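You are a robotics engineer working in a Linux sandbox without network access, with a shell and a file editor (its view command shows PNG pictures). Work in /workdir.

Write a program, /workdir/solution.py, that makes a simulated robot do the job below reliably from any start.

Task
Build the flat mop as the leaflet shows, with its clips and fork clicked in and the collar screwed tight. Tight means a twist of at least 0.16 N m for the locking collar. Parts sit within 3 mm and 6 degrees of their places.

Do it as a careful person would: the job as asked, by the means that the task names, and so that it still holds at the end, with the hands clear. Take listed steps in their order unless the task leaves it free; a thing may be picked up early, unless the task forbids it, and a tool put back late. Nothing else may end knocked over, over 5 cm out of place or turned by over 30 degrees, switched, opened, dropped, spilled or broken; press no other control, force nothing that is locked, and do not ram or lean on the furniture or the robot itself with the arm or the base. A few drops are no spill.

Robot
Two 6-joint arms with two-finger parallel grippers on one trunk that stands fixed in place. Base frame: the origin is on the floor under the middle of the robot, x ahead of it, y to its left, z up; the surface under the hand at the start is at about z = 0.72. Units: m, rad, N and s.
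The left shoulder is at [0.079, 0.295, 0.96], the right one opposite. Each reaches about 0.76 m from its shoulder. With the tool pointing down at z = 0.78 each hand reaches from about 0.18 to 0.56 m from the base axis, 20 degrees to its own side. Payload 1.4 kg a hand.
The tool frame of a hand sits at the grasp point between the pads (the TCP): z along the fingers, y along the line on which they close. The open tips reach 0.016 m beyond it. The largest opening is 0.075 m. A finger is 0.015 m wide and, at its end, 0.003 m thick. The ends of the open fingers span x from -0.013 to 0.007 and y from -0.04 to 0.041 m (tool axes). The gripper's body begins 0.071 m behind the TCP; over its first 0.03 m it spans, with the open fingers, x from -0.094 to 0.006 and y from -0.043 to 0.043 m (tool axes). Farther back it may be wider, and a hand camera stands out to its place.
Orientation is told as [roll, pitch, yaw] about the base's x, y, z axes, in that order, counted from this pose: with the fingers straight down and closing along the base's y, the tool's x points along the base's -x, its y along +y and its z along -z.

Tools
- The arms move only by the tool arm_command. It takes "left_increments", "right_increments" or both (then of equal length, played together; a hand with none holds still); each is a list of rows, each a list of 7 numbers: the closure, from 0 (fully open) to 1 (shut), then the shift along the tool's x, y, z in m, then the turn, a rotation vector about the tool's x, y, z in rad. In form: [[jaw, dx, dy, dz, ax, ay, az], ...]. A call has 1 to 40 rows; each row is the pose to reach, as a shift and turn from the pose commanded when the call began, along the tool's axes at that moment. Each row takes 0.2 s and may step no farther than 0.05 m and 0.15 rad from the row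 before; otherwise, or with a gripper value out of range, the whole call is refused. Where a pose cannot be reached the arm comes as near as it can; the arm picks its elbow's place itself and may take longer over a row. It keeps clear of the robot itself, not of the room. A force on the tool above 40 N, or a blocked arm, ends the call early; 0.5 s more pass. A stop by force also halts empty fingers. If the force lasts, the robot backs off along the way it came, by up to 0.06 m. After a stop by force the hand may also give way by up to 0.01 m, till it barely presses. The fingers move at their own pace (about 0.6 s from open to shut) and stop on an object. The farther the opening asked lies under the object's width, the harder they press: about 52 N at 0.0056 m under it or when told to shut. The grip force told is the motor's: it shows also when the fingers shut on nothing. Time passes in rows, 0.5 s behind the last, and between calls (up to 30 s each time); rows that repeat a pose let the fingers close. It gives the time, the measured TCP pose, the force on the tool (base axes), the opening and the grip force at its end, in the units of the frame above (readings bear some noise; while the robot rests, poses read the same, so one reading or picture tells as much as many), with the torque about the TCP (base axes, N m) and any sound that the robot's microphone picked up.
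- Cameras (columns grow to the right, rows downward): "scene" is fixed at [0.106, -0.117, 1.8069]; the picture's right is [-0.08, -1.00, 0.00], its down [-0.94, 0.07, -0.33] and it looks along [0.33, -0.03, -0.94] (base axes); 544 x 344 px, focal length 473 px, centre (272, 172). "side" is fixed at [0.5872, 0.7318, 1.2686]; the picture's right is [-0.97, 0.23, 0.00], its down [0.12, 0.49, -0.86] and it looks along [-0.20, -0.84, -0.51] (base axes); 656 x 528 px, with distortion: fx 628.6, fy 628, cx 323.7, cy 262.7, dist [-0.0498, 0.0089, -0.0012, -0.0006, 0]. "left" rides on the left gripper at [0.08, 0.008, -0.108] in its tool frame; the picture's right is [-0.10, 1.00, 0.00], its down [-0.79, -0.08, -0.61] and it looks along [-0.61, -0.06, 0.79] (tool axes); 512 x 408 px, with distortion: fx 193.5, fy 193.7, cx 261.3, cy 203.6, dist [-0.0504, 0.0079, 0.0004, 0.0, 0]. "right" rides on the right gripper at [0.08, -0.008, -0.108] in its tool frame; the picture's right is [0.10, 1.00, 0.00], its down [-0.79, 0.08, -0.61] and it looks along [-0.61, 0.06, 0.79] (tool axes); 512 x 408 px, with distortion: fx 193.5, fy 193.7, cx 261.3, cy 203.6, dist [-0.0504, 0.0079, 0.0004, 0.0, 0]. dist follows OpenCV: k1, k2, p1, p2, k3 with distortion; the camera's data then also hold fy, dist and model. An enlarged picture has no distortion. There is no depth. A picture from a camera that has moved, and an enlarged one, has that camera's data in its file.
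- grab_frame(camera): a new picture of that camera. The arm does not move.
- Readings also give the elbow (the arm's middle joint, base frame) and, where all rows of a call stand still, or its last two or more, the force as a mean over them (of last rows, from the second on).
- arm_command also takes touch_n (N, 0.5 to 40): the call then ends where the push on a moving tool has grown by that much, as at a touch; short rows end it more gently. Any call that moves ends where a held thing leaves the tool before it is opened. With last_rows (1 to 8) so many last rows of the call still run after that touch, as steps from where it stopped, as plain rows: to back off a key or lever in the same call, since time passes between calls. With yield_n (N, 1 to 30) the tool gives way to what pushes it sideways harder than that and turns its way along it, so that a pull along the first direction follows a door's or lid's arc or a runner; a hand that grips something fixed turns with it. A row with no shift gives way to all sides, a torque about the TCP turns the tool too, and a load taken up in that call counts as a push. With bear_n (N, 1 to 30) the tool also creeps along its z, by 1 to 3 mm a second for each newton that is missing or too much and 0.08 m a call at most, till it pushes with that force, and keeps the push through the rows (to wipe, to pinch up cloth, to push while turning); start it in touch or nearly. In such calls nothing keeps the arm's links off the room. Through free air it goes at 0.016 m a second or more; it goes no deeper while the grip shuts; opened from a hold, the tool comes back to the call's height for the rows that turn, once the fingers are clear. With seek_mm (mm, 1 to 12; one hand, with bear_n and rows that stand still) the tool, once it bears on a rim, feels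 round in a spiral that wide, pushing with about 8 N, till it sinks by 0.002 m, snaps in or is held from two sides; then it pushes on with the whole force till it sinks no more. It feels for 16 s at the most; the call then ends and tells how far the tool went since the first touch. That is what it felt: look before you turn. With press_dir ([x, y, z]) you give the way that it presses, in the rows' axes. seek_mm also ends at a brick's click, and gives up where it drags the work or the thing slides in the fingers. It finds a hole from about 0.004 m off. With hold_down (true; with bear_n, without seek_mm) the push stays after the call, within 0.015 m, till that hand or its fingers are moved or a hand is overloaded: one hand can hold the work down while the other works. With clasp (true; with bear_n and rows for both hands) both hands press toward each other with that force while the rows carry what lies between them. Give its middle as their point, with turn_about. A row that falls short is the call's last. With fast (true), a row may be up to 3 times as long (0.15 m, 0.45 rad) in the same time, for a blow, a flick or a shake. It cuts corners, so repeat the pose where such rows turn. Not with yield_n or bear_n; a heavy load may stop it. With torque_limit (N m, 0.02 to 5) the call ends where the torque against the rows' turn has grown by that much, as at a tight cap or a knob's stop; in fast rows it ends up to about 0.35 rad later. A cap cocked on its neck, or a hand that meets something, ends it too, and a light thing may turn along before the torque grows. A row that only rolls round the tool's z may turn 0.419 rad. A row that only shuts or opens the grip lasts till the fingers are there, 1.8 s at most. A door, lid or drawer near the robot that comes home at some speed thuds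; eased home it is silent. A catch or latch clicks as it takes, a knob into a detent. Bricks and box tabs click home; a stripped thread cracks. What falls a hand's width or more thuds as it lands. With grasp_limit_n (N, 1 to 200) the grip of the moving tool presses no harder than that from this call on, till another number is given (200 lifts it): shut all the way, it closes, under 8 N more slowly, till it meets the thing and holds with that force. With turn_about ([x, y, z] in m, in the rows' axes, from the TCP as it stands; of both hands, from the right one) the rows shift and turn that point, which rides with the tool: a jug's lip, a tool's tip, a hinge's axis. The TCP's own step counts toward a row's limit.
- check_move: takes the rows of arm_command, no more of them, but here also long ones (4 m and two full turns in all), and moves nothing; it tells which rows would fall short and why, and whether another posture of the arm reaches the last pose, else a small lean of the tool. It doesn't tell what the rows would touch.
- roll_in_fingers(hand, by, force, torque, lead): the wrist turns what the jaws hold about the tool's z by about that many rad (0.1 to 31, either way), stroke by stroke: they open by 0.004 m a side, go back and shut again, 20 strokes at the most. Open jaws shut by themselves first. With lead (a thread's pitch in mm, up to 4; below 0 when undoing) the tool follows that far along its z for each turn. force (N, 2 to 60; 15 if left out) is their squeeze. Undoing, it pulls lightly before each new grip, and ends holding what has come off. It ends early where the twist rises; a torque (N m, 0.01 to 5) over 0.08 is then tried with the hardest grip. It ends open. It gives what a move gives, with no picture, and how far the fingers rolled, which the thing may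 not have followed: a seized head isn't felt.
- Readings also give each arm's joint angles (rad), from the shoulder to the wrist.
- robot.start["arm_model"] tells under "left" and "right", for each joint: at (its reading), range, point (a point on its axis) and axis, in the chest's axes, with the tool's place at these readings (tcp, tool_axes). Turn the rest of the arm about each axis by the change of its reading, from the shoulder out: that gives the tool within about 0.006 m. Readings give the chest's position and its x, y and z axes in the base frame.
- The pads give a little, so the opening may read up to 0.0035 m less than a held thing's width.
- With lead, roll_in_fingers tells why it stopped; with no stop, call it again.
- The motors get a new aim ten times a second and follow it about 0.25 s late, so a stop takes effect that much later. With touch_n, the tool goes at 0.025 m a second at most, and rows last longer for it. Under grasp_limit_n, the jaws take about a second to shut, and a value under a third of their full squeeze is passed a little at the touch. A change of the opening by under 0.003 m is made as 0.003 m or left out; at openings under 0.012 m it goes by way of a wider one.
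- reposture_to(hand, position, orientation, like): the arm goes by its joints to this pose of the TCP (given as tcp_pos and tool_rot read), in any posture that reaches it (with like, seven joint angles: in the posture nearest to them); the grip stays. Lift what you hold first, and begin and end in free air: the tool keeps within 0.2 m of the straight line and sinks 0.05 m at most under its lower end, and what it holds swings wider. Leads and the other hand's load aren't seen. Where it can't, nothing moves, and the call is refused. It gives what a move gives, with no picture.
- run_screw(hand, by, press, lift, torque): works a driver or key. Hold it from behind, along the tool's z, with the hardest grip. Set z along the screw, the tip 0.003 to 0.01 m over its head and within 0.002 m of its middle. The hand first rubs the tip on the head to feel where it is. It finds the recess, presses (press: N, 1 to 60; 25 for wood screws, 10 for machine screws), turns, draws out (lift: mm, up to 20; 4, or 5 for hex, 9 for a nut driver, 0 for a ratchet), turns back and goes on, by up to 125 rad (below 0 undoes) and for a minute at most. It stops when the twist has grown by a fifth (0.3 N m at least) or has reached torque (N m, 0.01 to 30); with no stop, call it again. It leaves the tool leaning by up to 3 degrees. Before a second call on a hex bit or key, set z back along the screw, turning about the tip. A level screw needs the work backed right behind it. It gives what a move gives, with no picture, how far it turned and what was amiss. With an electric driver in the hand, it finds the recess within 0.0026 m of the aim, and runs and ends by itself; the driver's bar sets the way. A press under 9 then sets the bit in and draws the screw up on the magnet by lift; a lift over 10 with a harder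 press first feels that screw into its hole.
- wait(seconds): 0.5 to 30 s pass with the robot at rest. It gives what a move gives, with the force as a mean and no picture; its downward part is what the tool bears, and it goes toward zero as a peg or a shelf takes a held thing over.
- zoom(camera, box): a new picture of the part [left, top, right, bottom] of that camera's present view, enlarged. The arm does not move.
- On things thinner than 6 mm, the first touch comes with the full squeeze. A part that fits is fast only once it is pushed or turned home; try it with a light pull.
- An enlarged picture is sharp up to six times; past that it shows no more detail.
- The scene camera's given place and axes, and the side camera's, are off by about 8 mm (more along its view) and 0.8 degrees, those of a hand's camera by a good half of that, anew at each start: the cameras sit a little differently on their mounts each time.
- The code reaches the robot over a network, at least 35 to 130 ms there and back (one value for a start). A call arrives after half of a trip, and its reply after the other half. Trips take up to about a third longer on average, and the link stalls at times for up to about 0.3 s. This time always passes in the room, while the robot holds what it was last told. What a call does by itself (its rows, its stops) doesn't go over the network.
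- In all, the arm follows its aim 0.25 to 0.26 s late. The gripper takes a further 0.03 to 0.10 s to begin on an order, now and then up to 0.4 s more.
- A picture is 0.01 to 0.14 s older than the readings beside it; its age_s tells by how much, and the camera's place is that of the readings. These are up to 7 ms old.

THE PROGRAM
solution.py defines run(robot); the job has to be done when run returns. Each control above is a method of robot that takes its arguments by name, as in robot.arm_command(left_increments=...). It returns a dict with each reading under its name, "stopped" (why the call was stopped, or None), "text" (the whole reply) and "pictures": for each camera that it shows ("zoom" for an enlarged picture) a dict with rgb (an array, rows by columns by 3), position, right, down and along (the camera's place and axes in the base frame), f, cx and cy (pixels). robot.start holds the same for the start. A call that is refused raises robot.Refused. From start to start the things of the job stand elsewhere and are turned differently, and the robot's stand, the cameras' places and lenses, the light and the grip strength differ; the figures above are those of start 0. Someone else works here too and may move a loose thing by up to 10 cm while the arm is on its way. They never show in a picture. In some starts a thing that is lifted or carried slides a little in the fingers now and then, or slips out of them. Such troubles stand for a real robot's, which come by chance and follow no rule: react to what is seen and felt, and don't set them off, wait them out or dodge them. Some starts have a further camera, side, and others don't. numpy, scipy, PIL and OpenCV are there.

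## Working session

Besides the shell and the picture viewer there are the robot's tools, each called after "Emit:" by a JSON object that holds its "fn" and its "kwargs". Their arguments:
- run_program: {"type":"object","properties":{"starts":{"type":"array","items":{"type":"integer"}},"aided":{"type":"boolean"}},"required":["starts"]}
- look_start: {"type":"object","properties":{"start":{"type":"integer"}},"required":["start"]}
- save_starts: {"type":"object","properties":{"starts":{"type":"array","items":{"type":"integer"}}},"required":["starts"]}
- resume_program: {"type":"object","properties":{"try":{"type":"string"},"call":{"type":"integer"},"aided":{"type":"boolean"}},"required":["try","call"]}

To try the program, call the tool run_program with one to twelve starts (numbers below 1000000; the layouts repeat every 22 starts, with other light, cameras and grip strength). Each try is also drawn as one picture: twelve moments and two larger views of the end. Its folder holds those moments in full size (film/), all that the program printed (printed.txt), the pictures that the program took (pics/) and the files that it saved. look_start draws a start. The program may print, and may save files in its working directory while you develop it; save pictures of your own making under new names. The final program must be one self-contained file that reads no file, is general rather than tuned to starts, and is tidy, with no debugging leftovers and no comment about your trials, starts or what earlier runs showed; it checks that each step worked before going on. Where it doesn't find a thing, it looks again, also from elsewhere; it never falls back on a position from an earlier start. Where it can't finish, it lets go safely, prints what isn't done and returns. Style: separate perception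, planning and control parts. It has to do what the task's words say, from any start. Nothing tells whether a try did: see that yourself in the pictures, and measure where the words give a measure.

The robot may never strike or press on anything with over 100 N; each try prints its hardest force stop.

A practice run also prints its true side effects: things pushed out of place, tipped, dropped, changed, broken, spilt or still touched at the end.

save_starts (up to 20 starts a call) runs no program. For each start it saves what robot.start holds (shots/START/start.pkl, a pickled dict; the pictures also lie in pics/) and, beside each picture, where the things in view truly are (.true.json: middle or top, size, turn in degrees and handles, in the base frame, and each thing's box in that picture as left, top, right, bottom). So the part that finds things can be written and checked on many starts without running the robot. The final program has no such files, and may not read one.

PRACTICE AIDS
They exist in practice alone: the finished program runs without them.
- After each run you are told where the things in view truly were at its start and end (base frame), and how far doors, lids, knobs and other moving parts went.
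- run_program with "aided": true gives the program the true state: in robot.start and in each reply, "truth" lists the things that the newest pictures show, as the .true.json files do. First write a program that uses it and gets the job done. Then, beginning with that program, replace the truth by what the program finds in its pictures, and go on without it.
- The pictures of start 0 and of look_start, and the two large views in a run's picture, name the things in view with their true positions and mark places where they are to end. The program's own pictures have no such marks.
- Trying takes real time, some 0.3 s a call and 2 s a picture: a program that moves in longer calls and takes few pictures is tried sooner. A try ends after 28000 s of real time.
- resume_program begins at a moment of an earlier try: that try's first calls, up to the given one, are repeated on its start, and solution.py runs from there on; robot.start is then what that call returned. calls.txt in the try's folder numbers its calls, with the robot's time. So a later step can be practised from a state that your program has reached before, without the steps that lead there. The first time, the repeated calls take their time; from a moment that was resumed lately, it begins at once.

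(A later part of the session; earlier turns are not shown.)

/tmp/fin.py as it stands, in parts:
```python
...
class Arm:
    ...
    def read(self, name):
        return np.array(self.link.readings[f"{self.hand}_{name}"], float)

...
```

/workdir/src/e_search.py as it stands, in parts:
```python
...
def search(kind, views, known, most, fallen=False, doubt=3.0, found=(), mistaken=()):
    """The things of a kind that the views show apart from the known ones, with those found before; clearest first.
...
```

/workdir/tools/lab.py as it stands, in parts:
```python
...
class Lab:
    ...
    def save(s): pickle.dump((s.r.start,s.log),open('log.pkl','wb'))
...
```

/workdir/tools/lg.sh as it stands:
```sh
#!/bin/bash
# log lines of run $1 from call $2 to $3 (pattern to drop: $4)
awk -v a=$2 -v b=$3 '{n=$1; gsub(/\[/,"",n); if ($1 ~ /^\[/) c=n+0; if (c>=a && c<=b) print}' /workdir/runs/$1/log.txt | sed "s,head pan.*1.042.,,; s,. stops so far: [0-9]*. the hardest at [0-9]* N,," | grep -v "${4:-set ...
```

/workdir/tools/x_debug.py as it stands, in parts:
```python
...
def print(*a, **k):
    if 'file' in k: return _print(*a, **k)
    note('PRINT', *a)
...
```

```bash
cd /workdir && tools/lg.sh 054_start44 262 352 "settle\|cmd .*| $\|CHECKPOINT\|fused" | cut -c1-200 | head -120; cat src/c_models.py | sed -n 1,307p | grep -n "PIN\|SOCKET\|FORK" | head -60
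```

```text
[262] plate 0.83 0.90 n225 err [3.8 1.5 0.5] true [0.461, -0.093, 0.729] yaw -88.0 tilt 0 yaw 91.8
[263] SEATED socket [-0.54 0.33 1.08 -0.28 0.14 0.84] 0.822 err [3.8 1.3 -0.3] true [0.461, -0.093, 0.783] yaw 93.0 tilt 0
[263] PRINT The socket is on.
[263] plan l0,l0,r0,r0 cost 2.674 at [0.46 0.2 0.74] spare 127
[268] lead [-4.95 11.73 -2.02 0.13 -4.44 -7.41] run [1. -1. -1. 1. 1. 1.] q [-0.37 0.69 1.63 0.81 0. 1.59] [-1.65 -0.75 -3.95]
[269] thing 0.97 0.94 n117 pin err [2.6 0.2 -0.3] true [0.448, 0.175, 0.728] yaw 70.0 tilt 0 yaw -110.1
[270] lead [-4.55 12.59 -1.59 0.25 -3.65 -6.97] run [1. -1. -1. 1. 1. 1.] q [-0.36 0.68 1.65 0.81 0.01 1.6] [-2.25 -0.43 -4.84]
[271] pick miss [-1.65 0.84 -1.65]
[272] pick miss [-1.32 0.06 -1.25]
[273] pick miss [0.86 -0.55 0.44]
[276] slid? 0.922 0.927 [-0.18 -0.14 0.14] -1.101
[276] load 0.96 0.93 n82 [0.24 -0.07 -0.65 0.02 -0.54 0.16] err [3.3 0.9 0.] true [0.446, 0.175, 0.752] yaw 70.0 tilt 1
[276] plan l0,r0,r0 cost 2.694 at [0.34 0.02 0.74] spare 114
[278] slid? 0.934 0.904 [0.04 -0.06 -0.27] -0.877
[278] load 0.99 0.91 n82 [0.28 -0.01 -0.84 -0.03 -0.41 0.2] err [3.6 0.1 -0.4] true [0.332, 0.0, 0.751] yaw 90.0 tilt 0
[279] lead [-5.11 10.49 -2.2 -1.39 -5.45 -6.11] run [1. -1. -1. 1. 1. 1.] q [-0.88 0.83 1.59 0.71 0. 0.74] [-1.64 -0.05 -3.38]
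[280] down [-0.91 0.08 -0.42] [0.7 -1.7 -1.9]
[284] thing 0.96 0.94 n117 pin err [2.9 -0.9 -0.9] true [0.331, 0.001, 0.728] yaw 90.0 tilt 0 yaw -89.8
[284] plan r0,r0 cost 0.326 at [0.33 0.03 0.74] spare 75
[289] lead [-4.09 10.22 0.78 -1.91 -6.17 -7.07] run [1. -1. -1. 1. 1. 1.] q [0.94 0.89 1.28 1. 0.01 -0.63] [-0.01 -1.64 -4.51]
[290] thing 0.96 0.97 n123 pin err [4.5 0.7 0.6] true [0.331, 0.001, 0.728] yaw 90.0 tilt 0 yaw -89.9
[291] lead [-3.97 8.84 2.24 -2.17 -4.87 -6.97] run [1. -1. -1. 1. 1. 1.] q [0.94 0.88 1.27 1. 0.01 -0.63] [-0.01 -2.16 -3.93]
[292] pick miss [0.59 -1.22 -0.38]
[293] pick miss [-1.2 -0.64 -0.5]
[294] pick miss [0.38 -0.24 -2.06]
[297] slid? 0.883 0.913 [-0.27 -0.06 -0.33] -2.084
[297] load 0.93 0.92 n96 [0.11 -0.11 -0.85 0.05 -0.15 -0.39] err [3.8 0.4 2.1] true [0.331, -0.001, 0.752] yaw 91.0 tilt 1
[297] plan r0 cost 0.113 at [0.47 -0.13 0.77] spare 103
[300] lead [-0.06 6.91 -1.22 -0.75 -6.23 0.59] run [-1. -1. 1. -1. 1. -1.] q [0.18 0.78 1.6 0.79 0.01 1.74] [-0.81 0.88 -2.25]
[301] slid? 0.946 0.947 [-0.1 -0.15 -0.81] -0.409
[301] load 0.97 0.96 n96 [-0.01 -0.15 -0.89 0.05 -0.06 -0.19] err [1.8 -0.1 -0.] true [0.466, -0.159, 0.764] yaw -89.0 tilt 1
[302] plate 0.91 0.95 n353 err [1.9 0.1 -0.4] true [0.461, -0.093, 0.729] yaw -88.0 tilt 0 yaw 91.8
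[302] line 0 [-5.92 -2.72 2.5] [0.3 0.7 0.17]
[305] lead [1.5 8.2 -6.39 5.51 -6.13 3.99] run [-1. -1. 1. -1. 1. -1.] q [0.2 0.79 1.59 0.79 0.01 1.75] [-0.63 1.43 -1.68]
[306] slid? 0.942 0.946 [0.05 -0.11 -0.79] 0.010
[306] load 0.97 0.95 n96 [0.06 -0.12 -0.83 0.13 -0.02 -0.13] err [2.1 0.9 0.4] true [0.463, -0.154, 0.761] yaw -88.0 tilt 1
[307] plate 0.92 0.94 n297 err [2.2 0.5 -0.4] true [0.461, -0.093, 0.729] yaw -88.0 tilt 0 yaw 91.7
[307] line 1 [-0.24 0.19 0.15] [-0.22 -0.28 -0.05]
[309] plate 0.88 0.90 n133 err [2.3 0.2 -0.6] true [0.461, -0.093, 0.729] yaw -88.0 tilt 0 yaw 91.7
[309] FEED 0.000 left 4.679 slid -0.243 [0.37 -1.01 0.] [0.58 -0.85 0.04 0.07]
[311] plate 0.88 0.91 n133 err [2.1 0.7 -0.5] true [0.461, -0.093, 0.729] yaw -88.0 tilt 0 yaw 91.7
[311] FEED 0 left 3.325 slid 0.293 [1.05 -1.73 -1.] [0.06 0.11 -0.01 -0.2]
[313] plate 0.89 0.93 n135 err [1.8 0.5 -0.3] true [0.461, -0.093, 0.729] yaw -88.0 tilt 0 yaw 91.8
[313] FEED 0.524 left -2.043 slid -0.023 [0.94 -1.93 0.31] [0.65 0.86 -0.47 -0.13]
[315] plate 0.87 0.90 n132 err [2. 0.4 -0.7] true [0.461, -0.093, 0.729] yaw -88.0 tilt 0 yaw 91.8
[315] FEED 0.000 left 36.193 slid -0.060 [1.43 0.85 -2.] [0.26 -0.04 -0.31 -0.36]
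[317] plate 0.84 0.91 n137 err [2. 0.9 -0.2] true [0.461, -0.093, 0.729] yaw -88.0 tilt 0 yaw 91.7
[317] FEED 0.323 left 35.884 slid 0.362 [2.29 -0.17 -3.] [0.32 0.02 -0.26 -0.46]
[319] plate 0.88 0.91 n134 err [1.8 0.5 0.3] true [0.461, -0.092, 0.729] yaw -88.0 tilt 0 yaw 91.9
[319] FEED 1.147 left 34.283 slid 0.825 [2.24 -1.67 -2.01] [0.37 -0.32 -0.3 -0.63]
[322] plate 0.64 0.86 n126 err [2.8 -1.2 -0.6] true [0.461, -0.092, 0.729] yaw -88.0 tilt 0 yaw 91.6
[322] FEED 0.000 left 14.191 slid 1.018 [0.59 -0.8 -2.5] [-0.52 -0.59 -0.7 -0.15]
[324] plate 0.66 0.88 n129 err [3.1 -2.1 -0.9] true [0.461, -0.092, 0.729] yaw -88.0 tilt 0 yaw 91.5
[324] FEED 0.485 left 14.018 slid 1.809 [-0.84 1.74 -2.19] [-0.66 -0.83 -0.72 -0.11]
[324] LACK 35.856 [-1.7 -0.9 -2.2]
[325] LACK 28.019 [2.3 0.1 -0.1] True
[329] plate 0.74 0.90 n190 err [2.8 -1.2 0.1] true [0.461, -0.092, 0.729] yaw -88.0 tilt 0 yaw 91.7
[330] SEATED pin [-18.33 -0.13 -0.03 1. -0.12 -0.35] 0.271 err [1.7 29.5 3.9] true [0.462, -0.133, 0.758] yaw -89.0 tilt 13
[333] plate 0.75 0.87 n187 err [3. 0.2 1.4] true [0.461, -0.092, 0.729] yaw -88.0 tilt 0 yaw 91.8
[334] SEATED pin [-32.53 0.02 0. 5.36 -0.27 -0.57] 0.898 err [2.3 30.9 4.9] true [0.462, -0.133, 0.758] yaw -89.0 tilt 13
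[337] lead [0.89 5.13 -4.87 -2.74 2.27 2.17] run [-1. -1. 1. 1. -1. -1.] q [0.12 0.65 1.82 0.46 -0.56 -1.14] [1.5 0.21 -0.91]
[338] plate 0.87 0.91 n138 err [2.6 -0. 0.3] true [0.461, -0.092, 0.729] yaw -88.0 tilt 0 yaw 91.8
[341] lead [4.1 7.8 -1.89 -7.91 5.18 6.9] run [-1. -1. 1. 1. -1. -1.] q [0.12 0.68 1.83 0.42 -0.56 -1.14] [0.6 0.79 -2.9]
[343] plate 0.85 0.86 n123 err [2.8 -0.1 -0.1] true [0.461, -0.092, 0.729] yaw -88.0 tilt 0 yaw 91.8
[343] FEED 0.000 left 42.238 slid -0.072 [-0.24 -1.29 -1.2] [0.15 0.58 -0.13 0.19]
[345] plate 0.87 0.92 n124 err [2.6 -0.2 0.2] true [0.461, -0.092, 0.729] yaw -88.0 tilt 0 yaw 91.8
[345] FEED 0 left 37.308 slid -0.163 [0.19 -0.31 -1.2] [-0.06 -1.06 -0.24 0.19]
[347] plate 0.86 0.81 n128 err [2.7 0.2 0.1] true [0.461, -0.092, 0.729] yaw -88.0 tilt 0 yaw 91.8
[347] FEED 0 left 32.283 slid 0.193 [0.17 -0.91 -0.1] [0.86 -1.09 -0.14 0.14]
[349] plate 0.85 0.89 n125 err [2.8 0.3 0.4] true [0.461, -0.092, 0.729] yaw -88.0 tilt 0 yaw 91.7
[349] FEED 0 left 31.594 slid 0.270 [0.89 -0.33 -1.1] [-0.25 -1.92 1.03 -0.5]
[351] plate 0.83 0.87 n124 err [2.7 0.7 0.5] true [0.461, -0.092, 0.729] yaw -88.0 tilt 0 yaw 91.8
[351] FEED 0.816 left 31.608 slid 0.681 [2.14 1.33 -1.2] [-0.86 -1.92 1.08 -0.73]
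90:RECESS_DEPTH, FORK_BASE, FORK_HALF, FORK_HEIGHT, HINGE_HEIGHT = mm(9, 14.3, 21.5, 43.8, 32.8)
91:SOCKET_HEIGHT, SOCKET_BORE, SOCKET_THREAD, SOCKET_HOLE = mm(78, 40, 17.5, 18.5)
92:PIN_LENGTH, TUBE_LENGTH, COLLAR_HEIGHT, STAND_HEIGHT, STAND_FLOOR = mm(46, 212, 27, 50, 8)
127:    shape += rim(GREY, ring(11.5 * MM, 0), shift(Z * SOCKET_HEIGHT))
256:FORK = Kind("fork", fork_shape(), DARK, np.pi, [ON_SIDE, UPRIGHT, ON_END],
258:SOCKET = Kind("socket", socket_shape(), GREY, np.pi, [UPRIGHT, UPSIDE_DOWN, ON_SIDE, ON_END],
260:PIN = Kind("pin", pin_shape(), RED, 2 * np.pi, [UPRIGHT],
293:FORK_SEAT = shift(-RECESS_DEPTH * Z)
294:SOCKET_SEAT = FORK_SEAT @ shift(FORK_BASE * Z)
295:TUBE_SEAT = SOCKET_SEAT @ shift((SOCKET_HEIGHT - SOCKET_BORE) * Z)
296:COLLAR_SEAT = SOCKET_SEAT @ shift((SOCKET_HEIGHT - SOCKET_THREAD) * Z)
297:PIN_SEATS = [turn(Z * a) @ FORK_SEAT @ shift((-FORK_HALF, 0, HINGE_HEIGHT)) for a in (0, np.pi)]
300:         Step(FORK, [FORK_SEAT], -Z, RECESS_DEPTH, 1.5 * MM, thumbs((0, 0, 43.8), -Z, [90], 31)),
301:         Step(SOCKET, [SOCKET_SEAT], -Z, FORK_HEIGHT - FORK_BASE, 3.3 * MM,
302:              [Grasp(grasp.tool, grasp.width + FINGER_GAP) for grasp in SOCKET.grasps]),
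303:         Step(PIN, PIN_SEATS, X, PIN_LENGTH, 2.8 * MM, thumbs((-23.8, 0, -3), X, range(0, 360, 15))),
304:         Step(TUBE, [TUBE_SEAT], -Z, SOCKET_BORE, 8 * MM),
307:LEVELLING = Step(PIN, PIN_SEATS, -Z, 0, 0, thumbs((-17, 0, 7.9), -Z, np.r_[45:136:9, 225:316:9], 0, X))
```

```bash
cd /workdir && sed -n 86,150p src/c_models.py; ls runs/054_start44/fit_*.jpg | sed -n 1,200p | tr '\n' ' ' | sed 's,runs/054_start44/,,g' | cut -c1-2500; ls runs/054_start44/ck_*
```

```text
PLATE_TOP = 18 * MM
CLIP_HOLES = mm((95, 23, 0), (95, -23, 0), (-95, 23, 0), (-95, -23, 0))
CLIP_STEM, CLIP_HEIGHT = mm(9, 19)
RECESS_DEPTH, FORK_BASE, FORK_HALF, FORK_HEIGHT, HINGE_HEIGHT = mm(9, 14.3, 21.5, 43.8, 32.8)
SOCKET_HEIGHT, SOCKET_BORE, SOCKET_THREAD, SOCKET_HOLE = mm(78, 40, 17.5, 18.5)
PIN_LENGTH, TUBE_LENGTH, COLLAR_HEIGHT, STAND_HEIGHT, STAND_FLOOR = mm(46, 212, 27, 50, 8)
COLLAR_GRIP, COLLAR_LIP, COLLAR_WIDTH = mm(11, 21, 39)


def plate_shape():
    corners = [ring(12.2 * MM, z * MM) + mm(x, y, 0) for x in (-117.5, 117.5) for y in (-35.2, 35.2) for z in (0, -11.5)]
    shape = body(TEAL, [Solid(np.vstack(corners))], 0.3 * MM, 4 * MM)
    for hole in CLIP_HOLES:
        shape += rim(TEAL, ring(7.9 * MM, 0, 16), shift(hole))
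    recess = mm((22.5, 17.5, 0), (-22.5, 17.5, 0), (-22.5, -17.5, 0), (22.5, -17.5, 0))
    shape += rim(TEAL, recess, np.eye(4), 4 * MM)
    cloth = mm_box((-135, 135), (-52.5, 52.5), (-18, -12.5))
    return shape + Shape([cloth], [CLOTH], shape.edges[:0], shape.skin[:0])


def clip_shape():
    return body(YELLOW, [mm_drum((5.7, 0), (7.1, 1.4), (7.1, 9)), mm_drum((14, 9), (14, 16.8), (12, 19))], 0.2 * MM)


def fork_shape():
    solids = [mm_box((-21.5, 21.5), (-16.4, 16.4), (0, 14.3))]
    holes = []
    for side in (-1, 1):
        top = [(10.9 * np.cos(a), 32.9 + 10.9 * np.sin(a)) for a in np.linspace(0, np.pi, 11)]
        profile = top + [(-10.9, 14.3), (10.9, 14.3)]
        solids.append(Solid(mm(*[(side * x, y, z) for x in (12.5, 21.6) for y, z in profile])))
        solids.append(mm_box((-12.6, 12.6), (side * 13.8, side * 16.6), (14.3, 19.5)))
        outer = cross_hole(DARK, 3.7, 21.6, 32.8)
        holes += [outer.moved(turn(Z * np.pi * (side < 0))), outer.moved(turn(Z * np.pi * (side < 0)) @ shift(mm(-34.1, 0, 0)))]
    return sum(holes, body(DARK, solids))


def socket_shape():
    shape = body(GREY, [mm_box((-11.8, 11.8), (-11, 11), (0, 33.4)), mm_drum((16, 33.4), (16, 60.3)),
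                        mm_drum((14.15, 60.3), (14.15, 78))], 0.5 * MM)
    shape += rim(GREY, ring(11.5 * MM, 0), shift(Z * SOCKET_HEIGHT))
    return shape + cross_hole(GREY, 3.2, 11.8, 18.2) + cross_hole(GREY, 3.2, -11.8, 18.2)


def pin_shape():
    shaft = mm_drum((2.45, 0), (2.45, 43.6), (0.8, 46), frame=pose(ALONG_X), count=16)
    return body(RED, [mm_box((-23.8, 0), (-7.9, 7.9), (-7.9, 7.9))], 1.5 * MM, 2 * MM) + body(RED, [shaft], 0, 2 * MM)


def tube_shape():
    return (body(METAL, [mm_drum((11, 0), (11, 190))], 0.3 * MM, 4 * MM)
            + body(DARK, [mm_drum((8, 190), (8, 210), (6.2, 212))], 0.3 * MM))


def knob_shape():
    """The end of the knob on the tube, which is all that shows of it through the collar."""
    shape = body(DARK, [mm_drum((8, -22), (8, -2), (6.2, 0))], 0.1 * MM, 1.5 * MM)
    return replace(shape, edges=shape.edges[shape.edges[:, 2] > -3 * MM], skin=shape.skin[shape.skin[:, 2] > -3 * MM])


def collar_shape():
    shape = body(RED, [mm_drum((19.6, 0), (19.6, 20.4)), mm_drum((18.1, 20.4), (18.1, 27))], 1 * MM)
    return (shape + rim(RED, ring(12.3 * MM, 0), shift(Z * COLLAR_HEIGHT))
            + rim(RED, ring(14.7 * MM, 0), turn(X * np.pi)))
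fit_004_plate.jpg fit_007_fingertips.jpg fit_008_plate.jpg fit_012_fingertips.jpg fit_013_plate.jpg fit_024_plate.jpg fit_027_plate.jpg fit_029_plate.jpg fit_031_plate.jpg fit_034_plate.jpg fit_036_plate.jpg fit_038_plate.jpg fit_040_plate.jpg fit_043_plate.jpg fit_045_plate.jpg fit_057_thing.jpg fit_065_load.jpg fit_067_load.jpg fit_073_thing.jpg fit_077_thing.jpg fit_084_load.jpg fit_087_load.jpg fit_088_plate.jpg fit_094_load.jpg fit_095_plate.jpg fit_1016_thing.jpg fit_102_plate.jpg fit_103_seated.jpg fit_108_thing.jpg fit_116_load.jpg fit_119_load.jpg fit_120_plate.jpg fit_124_load.jpg fit_125_plate.jpg fit_134_plate.jpg fit_135_seated.jpg fit_141_thing.jpg fit_149_load.jpg fit_152_load.jpg fit_153_plate.jpg fit_157_load.jpg fit_158_plate.jpg fit_165_plate.jpg fit_166_seated.jpg fit_173_thing.jpg fit_180_load.jpg fit_184_load.jpg fit_185_plate.jpg fit_187_load.jpg fit_188_plate.jpg fit_194_plate.jpg fit_195_seated.jpg fit_200_thing.jpg fit_208_load.jpg fit_212_load.jpg fit_213_plate.jpg fit_219_load.jpg fit_220_plate.jpg fit_227_plate.jpg fit_228_seated.jpg fit_231_thing.jpg fit_233_thing.jpg fit_237_thing.jpg fit_246_load.jpg fit_249_load.jpg fit_250_plate.jpg fit_254_load.jpg fit_255_plate.jpg fit_262_plate.jpg fit_263_seated.jpg fit_269_thing.jpg fit_276_load.jpg fit_278_load.jpg fit_284_thing.jpg fit_290_thing.jpg fit_297_load.jpg fit_301_load.jpg fit_302_plate.jpg fit_306_load.jpg fit_307_plate.jpg fit_309_plate.jpg fit_311_plate.jpg fit_313_plate.jpg fit_315_plate.jpg fit_317_plate.jpg fit_319_plate.jpg fit_322_plate.jpg fit_324_plate.jpg fit_329_plate.jpg fit_330_seated.jpg fit_333_plate.jpg fit_334_seated.jpg fit_338_plate.jpg fit_343_plate.jpg fit_345_plate.jpg fit_347_plate.jpg fit_349_plate.jpg fit_351_plate.jpg fit_355_plate.jpg fit_356_seated.jpg fit_358_plate.jpg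 fit_359_seated.jpg fit_363_plate.jpg fit_369_plate.jpg fit_371_plate.jpg fit_375_plate.jpg fit_376_seated.jpg fit_378_plate.jpg fit_379_seated.jpg fit_383_plate.jpg fit_388_plate.jpg fit_390_plate.jpg fit_392_plate.jpg fit_394_plate.jpg fit_396_plate.jpg fit_398_plate.jpg fit_402_plate.jpg fit_403_seated.jpg fit_406_plate.jpg fit_407_seated.jpg fit_409_plate.jpg fit_410_seated.jpg fit_411_plate.jpg fit_412_seated.jpg fit_414_thing.jpg fit_418_thing.jpg fit_425_load.jpg fit_427_load.jpg fit_437_plate.jpg fit_439_plate.jpg fit_449_load.jpg fit_456_thing.jpg fit_461_thing.jpg fit_468_load.jpg fit_470_load.jpg fit_476_thing.jpg fit_482_thing.jpg fit_492_load.jpg fit_496_load.jpg fit
runs/054_start44/ck_053.pkl
runs/054_start44/ck_084.pkl
runs/054_start44/ck_1014.pkl
runs/054_start44/ck_1016.pkl
runs/054_start44/ck_103.pkl
runs/054_start44/ck_116.pkl
runs/054_start44/ck_135.pkl
runs/054_start44/ck_149.pkl
runs/054_start44/ck_166.pkl
runs/054_start44/ck_180.pkl
runs/054_start44/ck_195.pkl
runs/054_start44/ck_208.pkl
runs/054_start44/ck_228.pkl
runs/054_start44/ck_246.pkl
runs/054_start44/ck_263.pkl
runs/054_start44/ck_297.pkl
runs/054_start44/ck_412.pkl
runs/054_start44/ck_430.pkl
runs/054_start44/ck_447.pkl
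runs/054_start44/ck_492.pkl
runs/054_start44/ck_544.pkl
runs/054_start44/ck_580.pkl
runs/054_start44/ck_614.pkl
runs/054_start44/ck_651.pkl
runs/054_start44/ck_683.pkl
runs/054_start44/ck_685.pkl
runs/054_start44/ck_731.pkl
runs/054_start44/ck_776.pkl
runs/054_start44/ck_808.pkl
runs/054_start44/ck_818.pkl
runs/054_start44/ck_842.pkl
runs/054_start44/ck_848.pkl
runs/054_start44/ck_872.pkl
runs/054_start44/ck_880.pkl
runs/054_start44/ck_905.pkl
runs/054_start44/ck_907.pkl
runs/054_start44/ck_939.pkl
runs/054_start44/ck_941.pkl
runs/054_start44/ck_987.pkl
runs/054_start44/ck_990.pkl
```

```bash
cd /workdir && cat > /tmp/s.py <<'E'
from PIL import Image
import glob
names=['fit_306_load','fit_319_plate','fit_324_plate','fit_330_seated','fit_334_seated','fit_359_seated','fit_379_seated','fit_412_seated','fit_414_thing']
ims=[Image.open(f'runs/054_start44/{n}.jpg') for n in names]
print([i.size for i in ims])
W=520
out=Image.new('RGB',(W*3,420*3))
for k,i in enumerate(ims):
    i=i.copy(); i.thumbnail((W,420)); out.paste(i,((k%3)*W,(k//3)*420))
out.save('view/a.png')
E
python /tmp/s.py
```

```text
[(512, 410), (512, 410), (512, 410), (512, 410), (512, 410), (512, 410), (512, 410), (512, 410), (512, 410)]
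```

View /workdir/view/a.png

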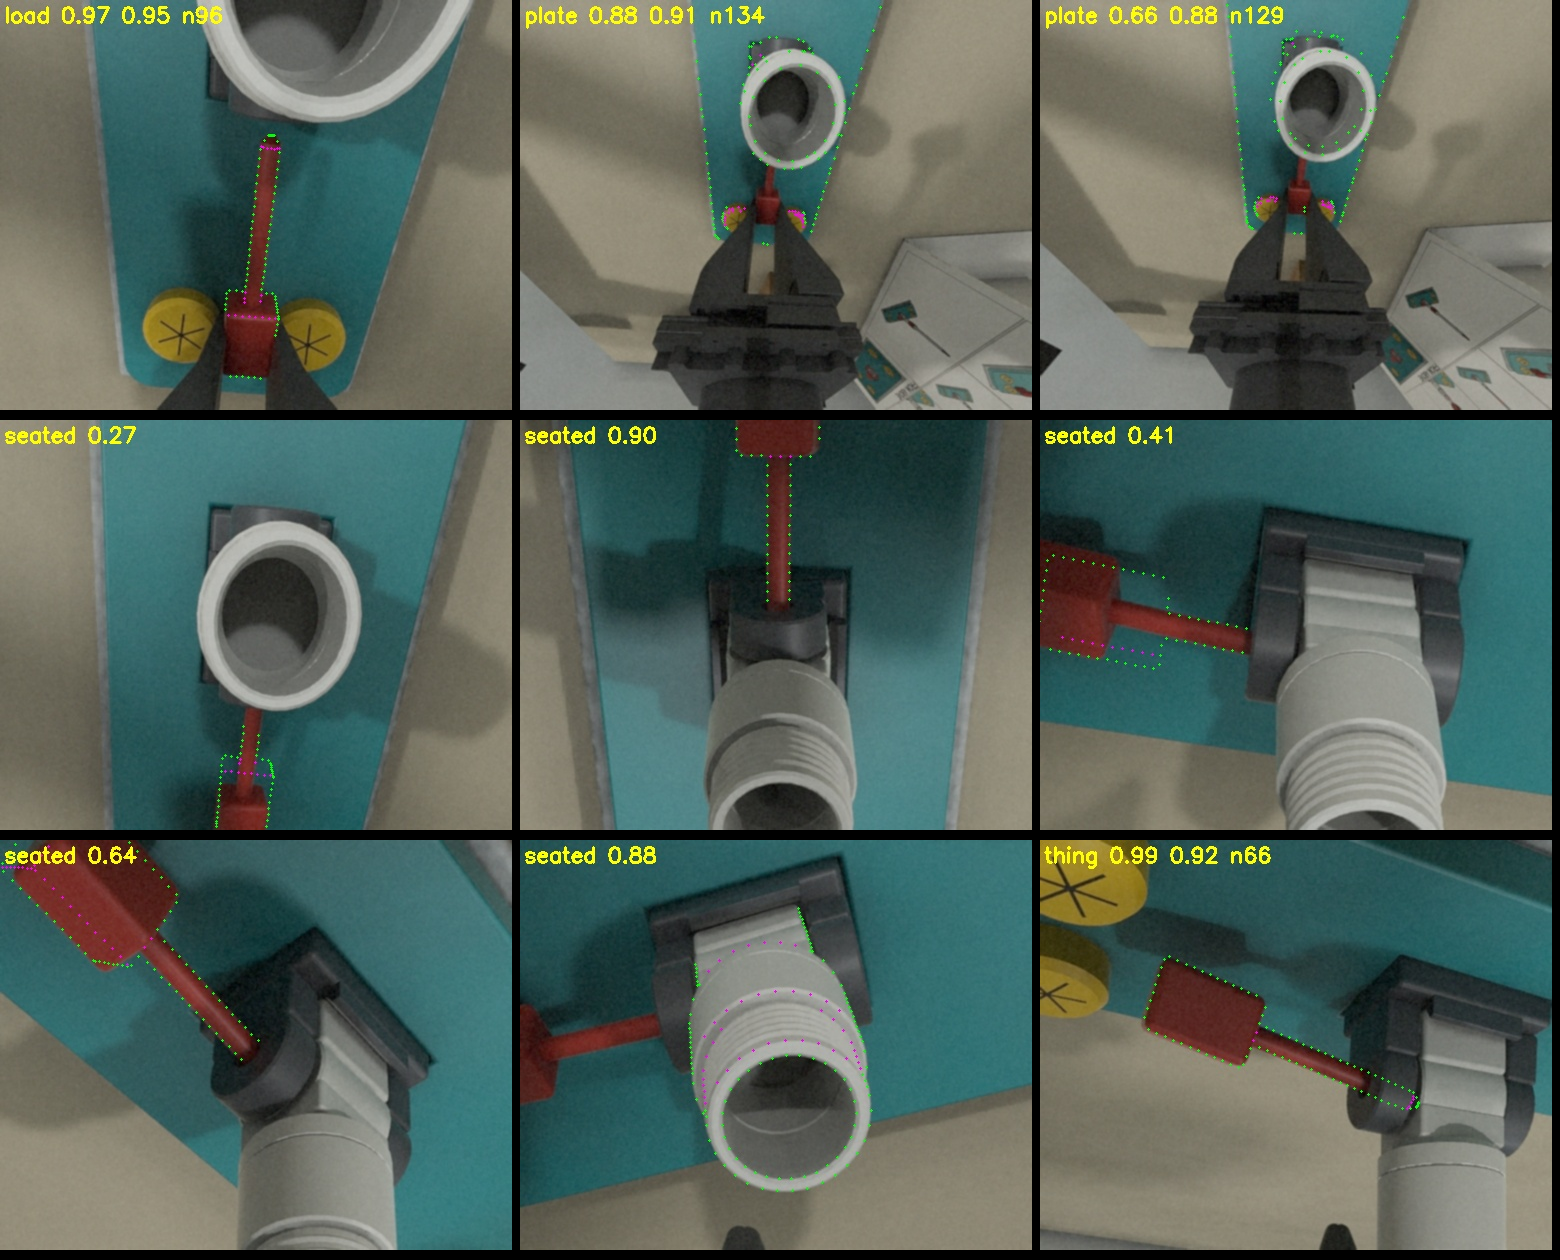

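```bash
cd /workdir && cat > tools/feeds.py <<'E'
import sys,re,glob
for d in sorted(glob.glob('runs/0*_start*')):
    n=int(d[5:8])
    if n<int(sys.argv[1]) or (len(sys.argv)>2 and n>int(sys.argv[2])): continue
    try: L=open(d+'/log.txt').read().split('\n')
    except: continue
    out=[]
    for l in L:
        m=re.search(r'FEED (\S+) left (\S+) slid (\S+)',l)
        if m: out.append(f"{float(m[2]):.0f}"+(f"f{float(m[1]):.1f}" if float(m[1])>0.5 else '')+(f"s{float(m[3]):.0f}" if abs(float(m[3]))>1.5 else ''))
        elif 'lean after' in l: out.append('LEAN')
        elif ' hop ' in l and out: out.append('HOP')
        elif 'pin is on' in l: out.append('OK'); break
        elif 'SEATED pin' in l: out.append('seen')
        elif 'TROUBLE' in l and out: out.append('TROUBLE')
    if out: print(d[5:], ' '.join(out)[:330])
E
python tools/feeds.py 36
```

```text
038_start27 seen
039_start27 seen
040_start27 46 41 37 32 28 25 21 16 12 9 7 2f0.7 1 0f1.0s2 seen 14 10 7 6 4f0.9 2f1.4 2f2.0 seen
041_start10 47 43 38 35 32 31 30f1.2 HOP 46 42 37 34 32 31f0.7 31f1.4s2 HOP 44 41 36 32 32 32f0.8s4 HOP 47 43 39 34 32 31 30f1.0s3 HOP 47 43 43 43f1.2 HOP 46 43 43 43f1.3 46 42 42 42f0.9 HOP 46 42 39 37 33f0.9 28f0.8 26f0.8 21f1.2 19f1.0 15f1.3 12f1.2 7f1.5 3f1.4 -2f1.3 seen seen seen
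042_start26 46 45 42f0.7s2 37f0.6 31 27 24 20 15 12 7 5 2f0.5s2 0f0.6s2 0f1.2s3 seen
044_start26 seen 13 8 6 4 3f1.0 2f1.3s2 seen seen seen seen seen seen seen seen seen seen seen seen seen seen seen
046_start15 46 43 39 34 31 27 23 19 15 9 5 1 -0 seen seen 14 9 5 3 2f0.5 2f1.2 seen seen seen seen seen seen seen TROUBLE TROUBLE TROUBLE TROUBLE TROUBLE TROUBLE TROUBLE TROUBLE TROUBLE TROUBLE
046_start16 47 45 45f0.7s2 36f1.4 31 29s2 24f0.5 21 17s2 11s2 9s2 7s2 2f0.8s2 1f0.6s3 1f1.2s3 seen seen seen 14 10 6 4 2 2f1.1 seen seen
046_start17 47 44 41 36 32 28 24 21 17 12 8 4 0 0s2 0f1.0s2 seen HOP HOP HOP HOP seen seen seen
046_start18 48 44 40 35 31 28 24 21 17 15 14f0.8s2 11f1.2s3 7f1.4s3 3f1.4s3 0f1.3s4 0f1.4s8 0f1.6s9 seen seen seen seen seen seen seen seen seen TROUBLE seen 11 7 4 2 2f0.7 seen seen seen seen seen seen seen TROUBLE seen seen seen seen seen seen seen seen TROUBLE seen seen seen seen seen seen seen seen TROUBLE seen seen seen seen seen seen 
046_start19 47 43 39 34 30 27 23 17 14 10 6 2 0 -0 seen seen seen seen seen seen seen seen
046_start28 45 41 37 33 31 29f0.6 26f1.0 25f1.2s2 24f1.7s6 24f1.2s9 TROUBLE TROUBLE TROUBLE TROUBLE TROUBLE TROUBLE TROUBLE TROUBLE TROUBLE TROUBLE TROUBLE TROUBLE TROUBLE
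047_start28 7 2 -2 36 32 27 24 20 16 14 9f0.6 5 0 -0 41s3 38s3 35s3 33f0.8s3 30f1.1s3 26f1.5s3 22f1.5s3 18f1.3s3 14f1.5s3 9f1.4s3 5f1.2s3 2f1.2s3 -4f1.5s3 4 -0f0.5 4 -1 36 33 28 25 20 16 12 10 7f0.5 4f0.8 -0f1.0 41s2 38s2 35f0.7s2 32f0.9s2 28f1.2s2 27f1.1s3 22f1.7s3 19f1.5s3 14f1.6s3 11f1.6s3 7f1.7s3 3f1.7s3 -0f1.8s3 7 4 -0f0.7 4 0 -5 34 32
048_start15 seen 13 10 6 4 3f0.6 2f1.3 seen seen seen
049_start29 5 3 -2 36 34 30f0.9 27f0.5 22f0.9 20 16f0.9 11f1.0 8f0.8 4f1.1 2f0.8s2 1f1.4s2 0f1.9s3 seen TROUBLE TROUBLE TROUBLE TROUBLE TROUBLE TROUBLE TROUBLE TROUBLE TROUBLE TROUBLE
049_start30 6 1 -2 38 35f0.8 33f0.9 26f1.5 25f0.6 19f1.4 18f0.8 10f1.6 7f0.7 3f0.9 1f0.8 1f1.5 1f2.1s2 seen TROUBLE TROUBLE TROUBLE TROUBLE TROUBLE TROUBLE TROUBLE TROUBLE TROUBLE TROUBLE
049_start31 6 1 -3 35 34 30f0.7 28f0.6 19f1.2 18 12f0.7 10 4f0.7 1 0 -0f1.1s2 seen TROUBLE seen seen seen
049_start33 5 4 1f0.6 -3f0.9 36 33f0.5 28f1.0 27f0.9 21f1.5 19f1.0 10f1.4 9 8f0.9 3f1.6 0f1.3 0f1.5 0f2.5 seen TROUBLE TROUBLE TROUBLE TROUBLE TROUBLE TROUBLE TROUBLE TROUBLE TROUBLE TROUBLE
052_start32 6 3 -2 35 34 28f0.7s2 27 19f1.0 17 13f0.8 10f0.7 6f1.0 4f0.8 0f1.4s2 0f1.3s2 0f2.2s4 seen seen
053_start34 5 1 -3 37 34f0.6 31f0.9 27f1.2 23f1.1 18f1.2 15f1.1 11f1.2 7f1.3 4f1.2 0f1.3 0f1.4s2 0f2.3s2 seen
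054_start35 6 1 -3 35 31 27 24 20 17 13f0.5 10f0.6 5f0.7 1f0.8 0 0f1.3 seen OK
054_start37 5 0 -3 38 35f0.9 29f1.1 24f0.7 21 18f0.8 11f0.8 9 6f0.5 1f1.0 -0 seen OK
054_start38 5 3 -2 38 33f0.8 31 27f0.9 23f1.0 21f1.0 15f1.2 12f0.8 8f1.0 4f1.0 1f1.1s2 0f1.1s2 0f1.9s3 seen OK
054_start39 7 2 -3 37 36f0.7 30f1.2 26f0.9 23f0.9 17f1.0 16 9f1.1 8f0.5 2f1.2 0f0.6 0f1.2 seen OK
054_start40 6 4 -1 39 36f0.6s2 33f0.8s2 31f1.1s2 24f1.4s2 21f0.7s2 18f0.8s2 13f1.1s2 11f0.9s2 10f1.3s2 10f2.1s3 LEAN 5s4 2s4 -2f0.6s4 17s2 17s3 31s2 29s3 26s3 22f0.6s3 20f0.6s4 16f0.9s4 12f1.0s4 9f0.9s4 2f1.1s3 -4f0.5s3 HOP 6 5 4f0.8 46 45f1.2 3s3 -1s3 HOP 6 2 -0 37 35 31f0.7 28f0.6 24f0.7 20f0.7 16f0.8 11f0.8 8f0.5 3f0.8 0 0f0.8 0f1.7s2 se
054_start41 6 3 -2f0.7 39 38f0.9 12s2 10s3 6f0.8s3 -1f0.7s3 HOP 6 5 5f0.9 46 46f1.2 1s3 -1s3 HOP 6 5 5f0.8 46 46f1.1 2s2 1s3 -6f0.6s3 HOP 4 0 -3 36 32f0.6 28f0.6 25f0.6 20f0.8 19 11f1.1 9 1f0.7 0 -0f0.7 seen OK
054_start44 5 3 -2f0.5 36 36 34f1.1 14 14s2 seen seen 42 37 32 32 32f0.8 seen seen 32 31f0.6 seen seen 44 40 35 32 32 31f1.2 seen seen seen TROUBLE 5 3 -6 31 26 25s3 19s3 15s3 10s3 6s3 1s3 -4s3 seen seen seen TROUBLE seen seen seen TROUBLE seen seen seen TROUBLE seen seen seen TROUBLE TROUBLE TROUBLE TROUBLE TROUBLE TROUBLE TROUBLE TROUBLE 
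```

```bash
cd /workdir && cat src/g_transfer.py
```

```text
# =============================================================================
# Planning: how a part gets to its seat
# =============================================================================

HOVER, STAND_OFF = mm(4, 60)
REGRASP_COST = 2.5
BLIND_SIGHTS = {CLIP: (70 * DEG, 78 * DEG), PIN: (58 * DEG, 72 * DEG)}
END_ON_SIGHT = 55 * DEG, 80 * DEG
HAND_OUTLINE = hand_cloud(0.03)[ConvexHull(hand_cloud(0.03)).vertices]


@dataclass(eq=False)
class Station:
    """A pose in which a part lies or may be put, the shift that frees it from there, and what a visit costs extra."""
    pose: np.ndarray
    out: np.ndarray
    seat: np.ndarray = None
    final: bool = False
    cost: float = 0.0


@dataclass
class Visit:
    """A hand at a station, with the part's pose there and the grasp on it."""
    hand: str
    station: Station
    pose: np.ndarray
    grasp: Grasp

    @property
    def tool(self):
        return self.pose @ self.grasp.tool


def seat_stations(world, step):
    return [Station(world.plate @ seat, -(step.depth + HOVER) * (world.plate @ seat)[:3, :3] @ step.way, seat, True)
            for seat in world.free_seats(step)]


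def free_spots(world, radius, most, without=None):
    """Bare places on the table with that much room around them, spread out, the roomiest first."""
    room = cv2.distanceTransform(world.bare.astype(np.uint8), cv2.DIST_L2, 3)[::5, ::5].ravel() * CELL
    places = GRID[::5, ::5].reshape(-1, 2)
    keep = (room > radius) & (np.abs(places[:, 0] - 0.45) < 0.19) & (np.abs(places[:, 1]) < 0.5)
    places = np.c_[places[keep], np.full(keep.sum(), TABLE_Z + 0.01)]
    apart = np.min([solid.distance(places) for solid in world.obstacles(without)], axis=0)
    spots = []
    for k in np.argsort(-np.minimum(apart, 0.07) + 0.1 * np.abs(places[:, 0] - 0.42) + 0.03 * np.abs(places[:, 1])):
        if apart[k] > radius + 0.012 and all(np.linalg.norm(places[k] - spot) > 0.07 for spot in spots):
            spots.append(places[k])
    return spots[:most]


def relay_stations(world, kind, without=None, fallen=False):
    """Where a part can be put down to be taken anew; one that has fallen may have to be laid on its side."""
    spots = free_spots(world, 0.012 + min(kind.radius / 2, 0.025), 14, without)
    places = list(itertools.product(spots, kind.rests[:2 if kind is FORK else 1]))
    if fallen:
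        places += itertools.product(spots[:5], kind.rests[2:])
    poses = [shift((*spot[:2], 0)) @ turn(Z * yaw) @ rest for spot, rest in places
             for yaw in np.arange(0, max(kind.period if rest[2, 2] > 0.99 else 6.28, 0.1), 30 * DEG)]
    if kind is TUBE:
        solids = world.obstacles(without) + FURNITURE[:1]
        poses = [T for T in poses if all(solid.distance(apply(T, kind.cloud)).min() > 0.02 for solid in solids)]
    if kind is COLLAR:
        poses.append(world.stand.pose @ shift(STAND_HEIGHT * Z))
    return [Station(T, 0.02 * Z, cost=5.0 * (kind is TUBE)) for T in poses]


class Transfer:
    """Finds the cheapest chain of grasps over stations to a seat. Collisions are checked only where it matters."""

    def __init__(self, kind, stations, spaces, grasps):
        self.stations, self.spaces, self.grasps = stations, spaces, grasps
        self.parts = np.array([station.pose for station in stations])[:, None] @ kind.twins
        self.holds = np.array([grasp.tool for grasp in grasps])
        self.final = np.array([station.final for station in stations])
        self.outs = np.array([station.out for station in stations])
        self.cost = np.full((len(spaces), *self.parts.shape[:2], len(grasps)), np.inf)
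        self.checked = np.zeros(self.cost.shape, bool)
        heights = (np.einsum("vi,gij->vgj", part[:, 2], self.holds) for part in self.parts)
        index = np.nonzero([(z[..., 2] < 0.2) & ((z[..., :3] @ HAND_OUTLINE.T).min(-1) + z[..., 3] > TABLE_Z) for z in heights])
        tools = self.parts[index[:2]] @ self.holds[index[2]]
        tilt, sight = np.arccos(np.clip(-tools[:, 2, 2], -1, 1)), np.arccos(-tools[:, 2, :3] @ unit(PADS - CAMERA))
        awkward = (tilt**2 + 0.6 * ramp(sight, 50 * DEG, 90 * DEG)) * (1 + self.final[index[0]])
        if kind in BLIND_SIGHTS:
            awkward += 4 * self.final[index[0]] * ramp(sight, *BLIND_SIGHTS[kind])
        if kind in (SOCKET, TUBE):
            awkward += 4 * (self.parts[index[0], 0, 2, 2] < 0.7) * ramp(sight, *END_ON_SIGHT)
        awkward += np.array([grasp.cost for grasp in grasps])[index[2]] / 2
        awkward += np.array([station.cost for station in stations])[index[0]]
        for cost, space in zip(self.cost, spaces):
            cost[index] = awkward + space.strain(self.ways(tools, self.outs[index[0]])).max(axis=1) * 0.6

    @staticmethod
    def ways(tools, outs):
        """For tool poses at stations (n, 4, 4): these, and the ends of the ways with the part and without it."""
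        poses = np.repeat(tools[:, None], 3, axis=1)
        poses[:, 1, :3, 3] += outs
        poses[:, 2, :3, 3] -= STAND_OFF * tools[:, :3, 2]
        return poses

    def check(self, h, s, g, rank):
        """Adds the collisions to the costs of a hand's most promising visits at a station, among grasps like g."""
        width, space = self.grasps[g].width, self.spaces[h]
        unlike = np.array([grasp.width != width for grasp in self.grasps])
        rank = np.where(self.checked[h, s] | unlike, np.inf, self.cost[h, s] + rank)
        rank[:, g] -= 0.3
        order = np.argsort(rank, axis=None)[:8]
        v, g = np.unravel_index(order[np.isfinite(rank.ravel()[order])], rank.shape)
        there, shut, opened = self.ways(self.parts[s, v] @ self.holds[g], self.outs[s]).swapaxes(0, 1)
        clear = np.minimum(space.clearance_at(np.linspace(there, shut, 3), width),
                           space.clearance_at(np.linspace(there, opened, 3), width + FINGER_GAP)).min(axis=0)
        self.cost[h, s, v, g] += np.where(clear > 0.5 * MM, ramp(clear, 5 * MM, 0), np.inf)
        self.checked[h, s, v, g] = True

    def first_visit(self, starts=1, held=None):
        """The visit that picks the part up at one of the first stations or, given (hand, grasp) as indices, puts it down."""
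        for _ in range(400):
            visits = self.cost.min(axis=2)
            value = np.where(self.final, 0, np.inf)
            for _ in range(4):
                carried = (visits + value[:, None]).min(axis=1)
                value = np.where(self.final, 0, REGRASP_COST + (visits + carried[:, None]).min(axis=(0, 2)))
            carried = (visits + value[:, None]).min(axis=1)
            chain, s, grip = [], value[:starts].argmin(), held
            self.total = carried[held] if held else value[s] - REGRASP_COST
            if not np.isfinite(self.total):
                break
            while not chain or not self.final[s]:
                if grip is None:
                    grip = np.unravel_index((visits[:, s] + carried).argmin(), carried.shape)
                    chain.append((grip[0], s, grip[1], carried[grip[0]]))
                (h, g), before = grip, s
                s = (visits[h, :, g] + value).argmin()
                chain.append((h, s, g, visits[h, before] if len(chain) else np.where(np.arange(len(self.grasps)) == g, 0, np.inf)))
                grip = None
            open_ones = [(h, s, g, rank) for h, s, g, rank in chain if not self.checked[h, s, self.cost[h, s, :, g].argmin(), g]]
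            if not open_ones:
                self.chain = [Visit(self.spaces[h].hand, self.stations[s], self.parts[s, self.cost[h, s, :, g].argmin()],
                                    self.grasps[g]) for h, s, g, _ in chain]
                return self.chain[0]
            for entry in open_ones:
                self.check(*entry)
        raise Trouble("no way to the seat was found")


def spaces_for(world, without=None):
    return [Space(hand, world.calibration, world.obstacles(without), parked(other_hand(hand))) for hand in HANDS]


def goals(world, step, kind, T, without=None):
    """The stations for a part that has the pose T. Without a step, any place where it stands as usual will do."""
    relays = relay_stations(world, kind, without, fallen=T[2, 2] < (-0.3 if kind is FORK else 0.7))
    if step:
        return seat_stations(world, step) + relays
    return [replace(station, final=abs(station.pose[2, 2] - kind.rests[0][2, 2]) < 0.1) for station in relays]


def plan_pick(world, step, thing):
    """The visit that takes a loose part on its way to a step's seat, or aside.

    Where there is no other way, the fingers come crooked to a part with flat sides, which turns as they close.
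    """
    kind, starts = thing.kind, [Station(thing.pose, thing.out)]
    if kind in (FORK, PIN) and thing.hull.low[2] < TABLE_Z + 4 * MM:
        pivot = apply(thing.pose @ kind.grasps[0].tool, PADS)
        starts += [Station(turn(Z * a * DEG, pivot) @ thing.pose, thing.out, cost=2 + abs(a) / 10)
                   for a in (-33, -22, -11, 11, 22, 33)]
    stations = starts + goals(world, step, kind, thing.pose, thing if step else None)
    return Transfer(kind, stations, spaces_for(world, thing), kind.grasps).first_visit(len(starts))


def plan_place(world, step, load):
    """The visit that puts a held part into a step's seat, or down on the way there, or aside.

    If there is no such way, the part is set down leaning, as little as will do.
    """
    for goal, lean in [(step, 0)] + [(None, a * DEG) for a in (0, 8, -8, 16, -16, 30, -30, 50, -50)]:
        grasps = [Grasp(inv(turn(Y * lean, PADS) @ load.pose), load.width)] + load.kind.grasps
        with suppress(Trouble):
            transfer = Transfer(load.kind, goals(world, goal, load.kind, load.lay), spaces_for(world), grasps)
            visit = transfer.first_visit(held=(HANDS.index(load.hand), 0))
            T = visit.tool @ load.pose
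            rise = np.subtract(*(apply(A, load.kind.hull.corners)[:, 2].min() for A in (visit.pose, T)))
            return Visit(load.hand, visit.station, shift(rise * Z) @ T, load.grasp)
    raise Trouble(f"there is no place for the {load.kind.name}")


def plan_clearing(world, step, thing):
    """The loose neighbour that keeps the hands from a part."""
    others = [other for other in world.loose if other is not thing and other.kind is not TUBE]
    for other in sorted(others, key=lambda other: np.linalg.norm(other.middle - thing.middle))[:3]:
        cleared = copy(world)
        cleared.loose = [kept for kept in world.loose if kept is not other]
        with suppress(Trouble):
            plan_pick(cleared, step, thing)
            return other
    raise Trouble(f"no hand can take the {thing.kind.name}")


def plan_press(world, step, seat):
    """The visit in which fingertips push a part into its seat with the least give in the arm."""
    part, choices = world.plate @ seat, []
    way = part[:3, :3] @ step.way
    for space in spaces_for(world):
        for T in part @ step.kind.twins:
            tools = T @ np.array([press.tool for press in step.presses])
            for press, tool, strain in zip(step.presses, tools, space.strain(tools) + space.strain(shift(-0.03 * way) @ tools)):
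                if strain < np.inf:
                    lead = give(space.hand, inverse(space.hand, tool)[0], apply(tool, FINGER_REACH * Z), -20 * Z)
                    choices.append((10 * np.abs(lead).max() + 0.3 * strain, space, Visit(space.hand, None, T, press)))
    for _, space, visit in sorted(choices, key=lambda choice: choice[0]):
        poses = np.array([shift(-back * way) @ visit.tool for back in mm(7, 30)])
        if space.clearance_at(poses, visit.grasp.width).min() > 4 * MM:
            return visit
    raise Trouble(f"no hand can push on the {step.kind.name}")


def plan_orbit(world, collar):
    """The hand and its poses, in the collar's frame, for the longest clockwise stroke round the tube."""
    yaws, best = np.arange(360, 0, -6) * DEG, (0, None, None)
    for space in spaces_for(world):
        for tilt in np.r_[-80:-40:5, 45:81:5] * DEG:
            R = spins(Z, yaws) @ rot(-Y * tilt) @ TOOL_DOWN
            local = transforms(R, COLLAR_GRIP * Z - R @ PADS)
            strain = space.strain(collar @ local)
            free = strain < 0.8
            if free.sum() > best[0]:
                poses = collar @ local[free]
                clear = np.minimum(space.clearance_at(poses, COLLAR_WIDTH + FINGER_GAP),
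                                   space.clearance_at(poses @ shift(-0.04 * Z), COLLAR_WIDTH + FINGER_GAP))
                free[free] = clear > 6 * MM
                smooth = np.abs(np.diff(inverse(space.hand, collar @ local)[0], axis=0, append=0)).max(axis=1) < 0.3
                smooth[-1] = True
                for start in np.flatnonzero(free):
                    count = np.argmin(np.r_[np.roll(free & np.roll(smooth, 1), -start)[:25], False])
                    if count > best[0]:
                        best = count, space.hand, np.roll(local, -start, axis=0)[:count]
    if best[0] < 4:
        raise Trouble("no hand can turn the collar")
    return best[1:]
```

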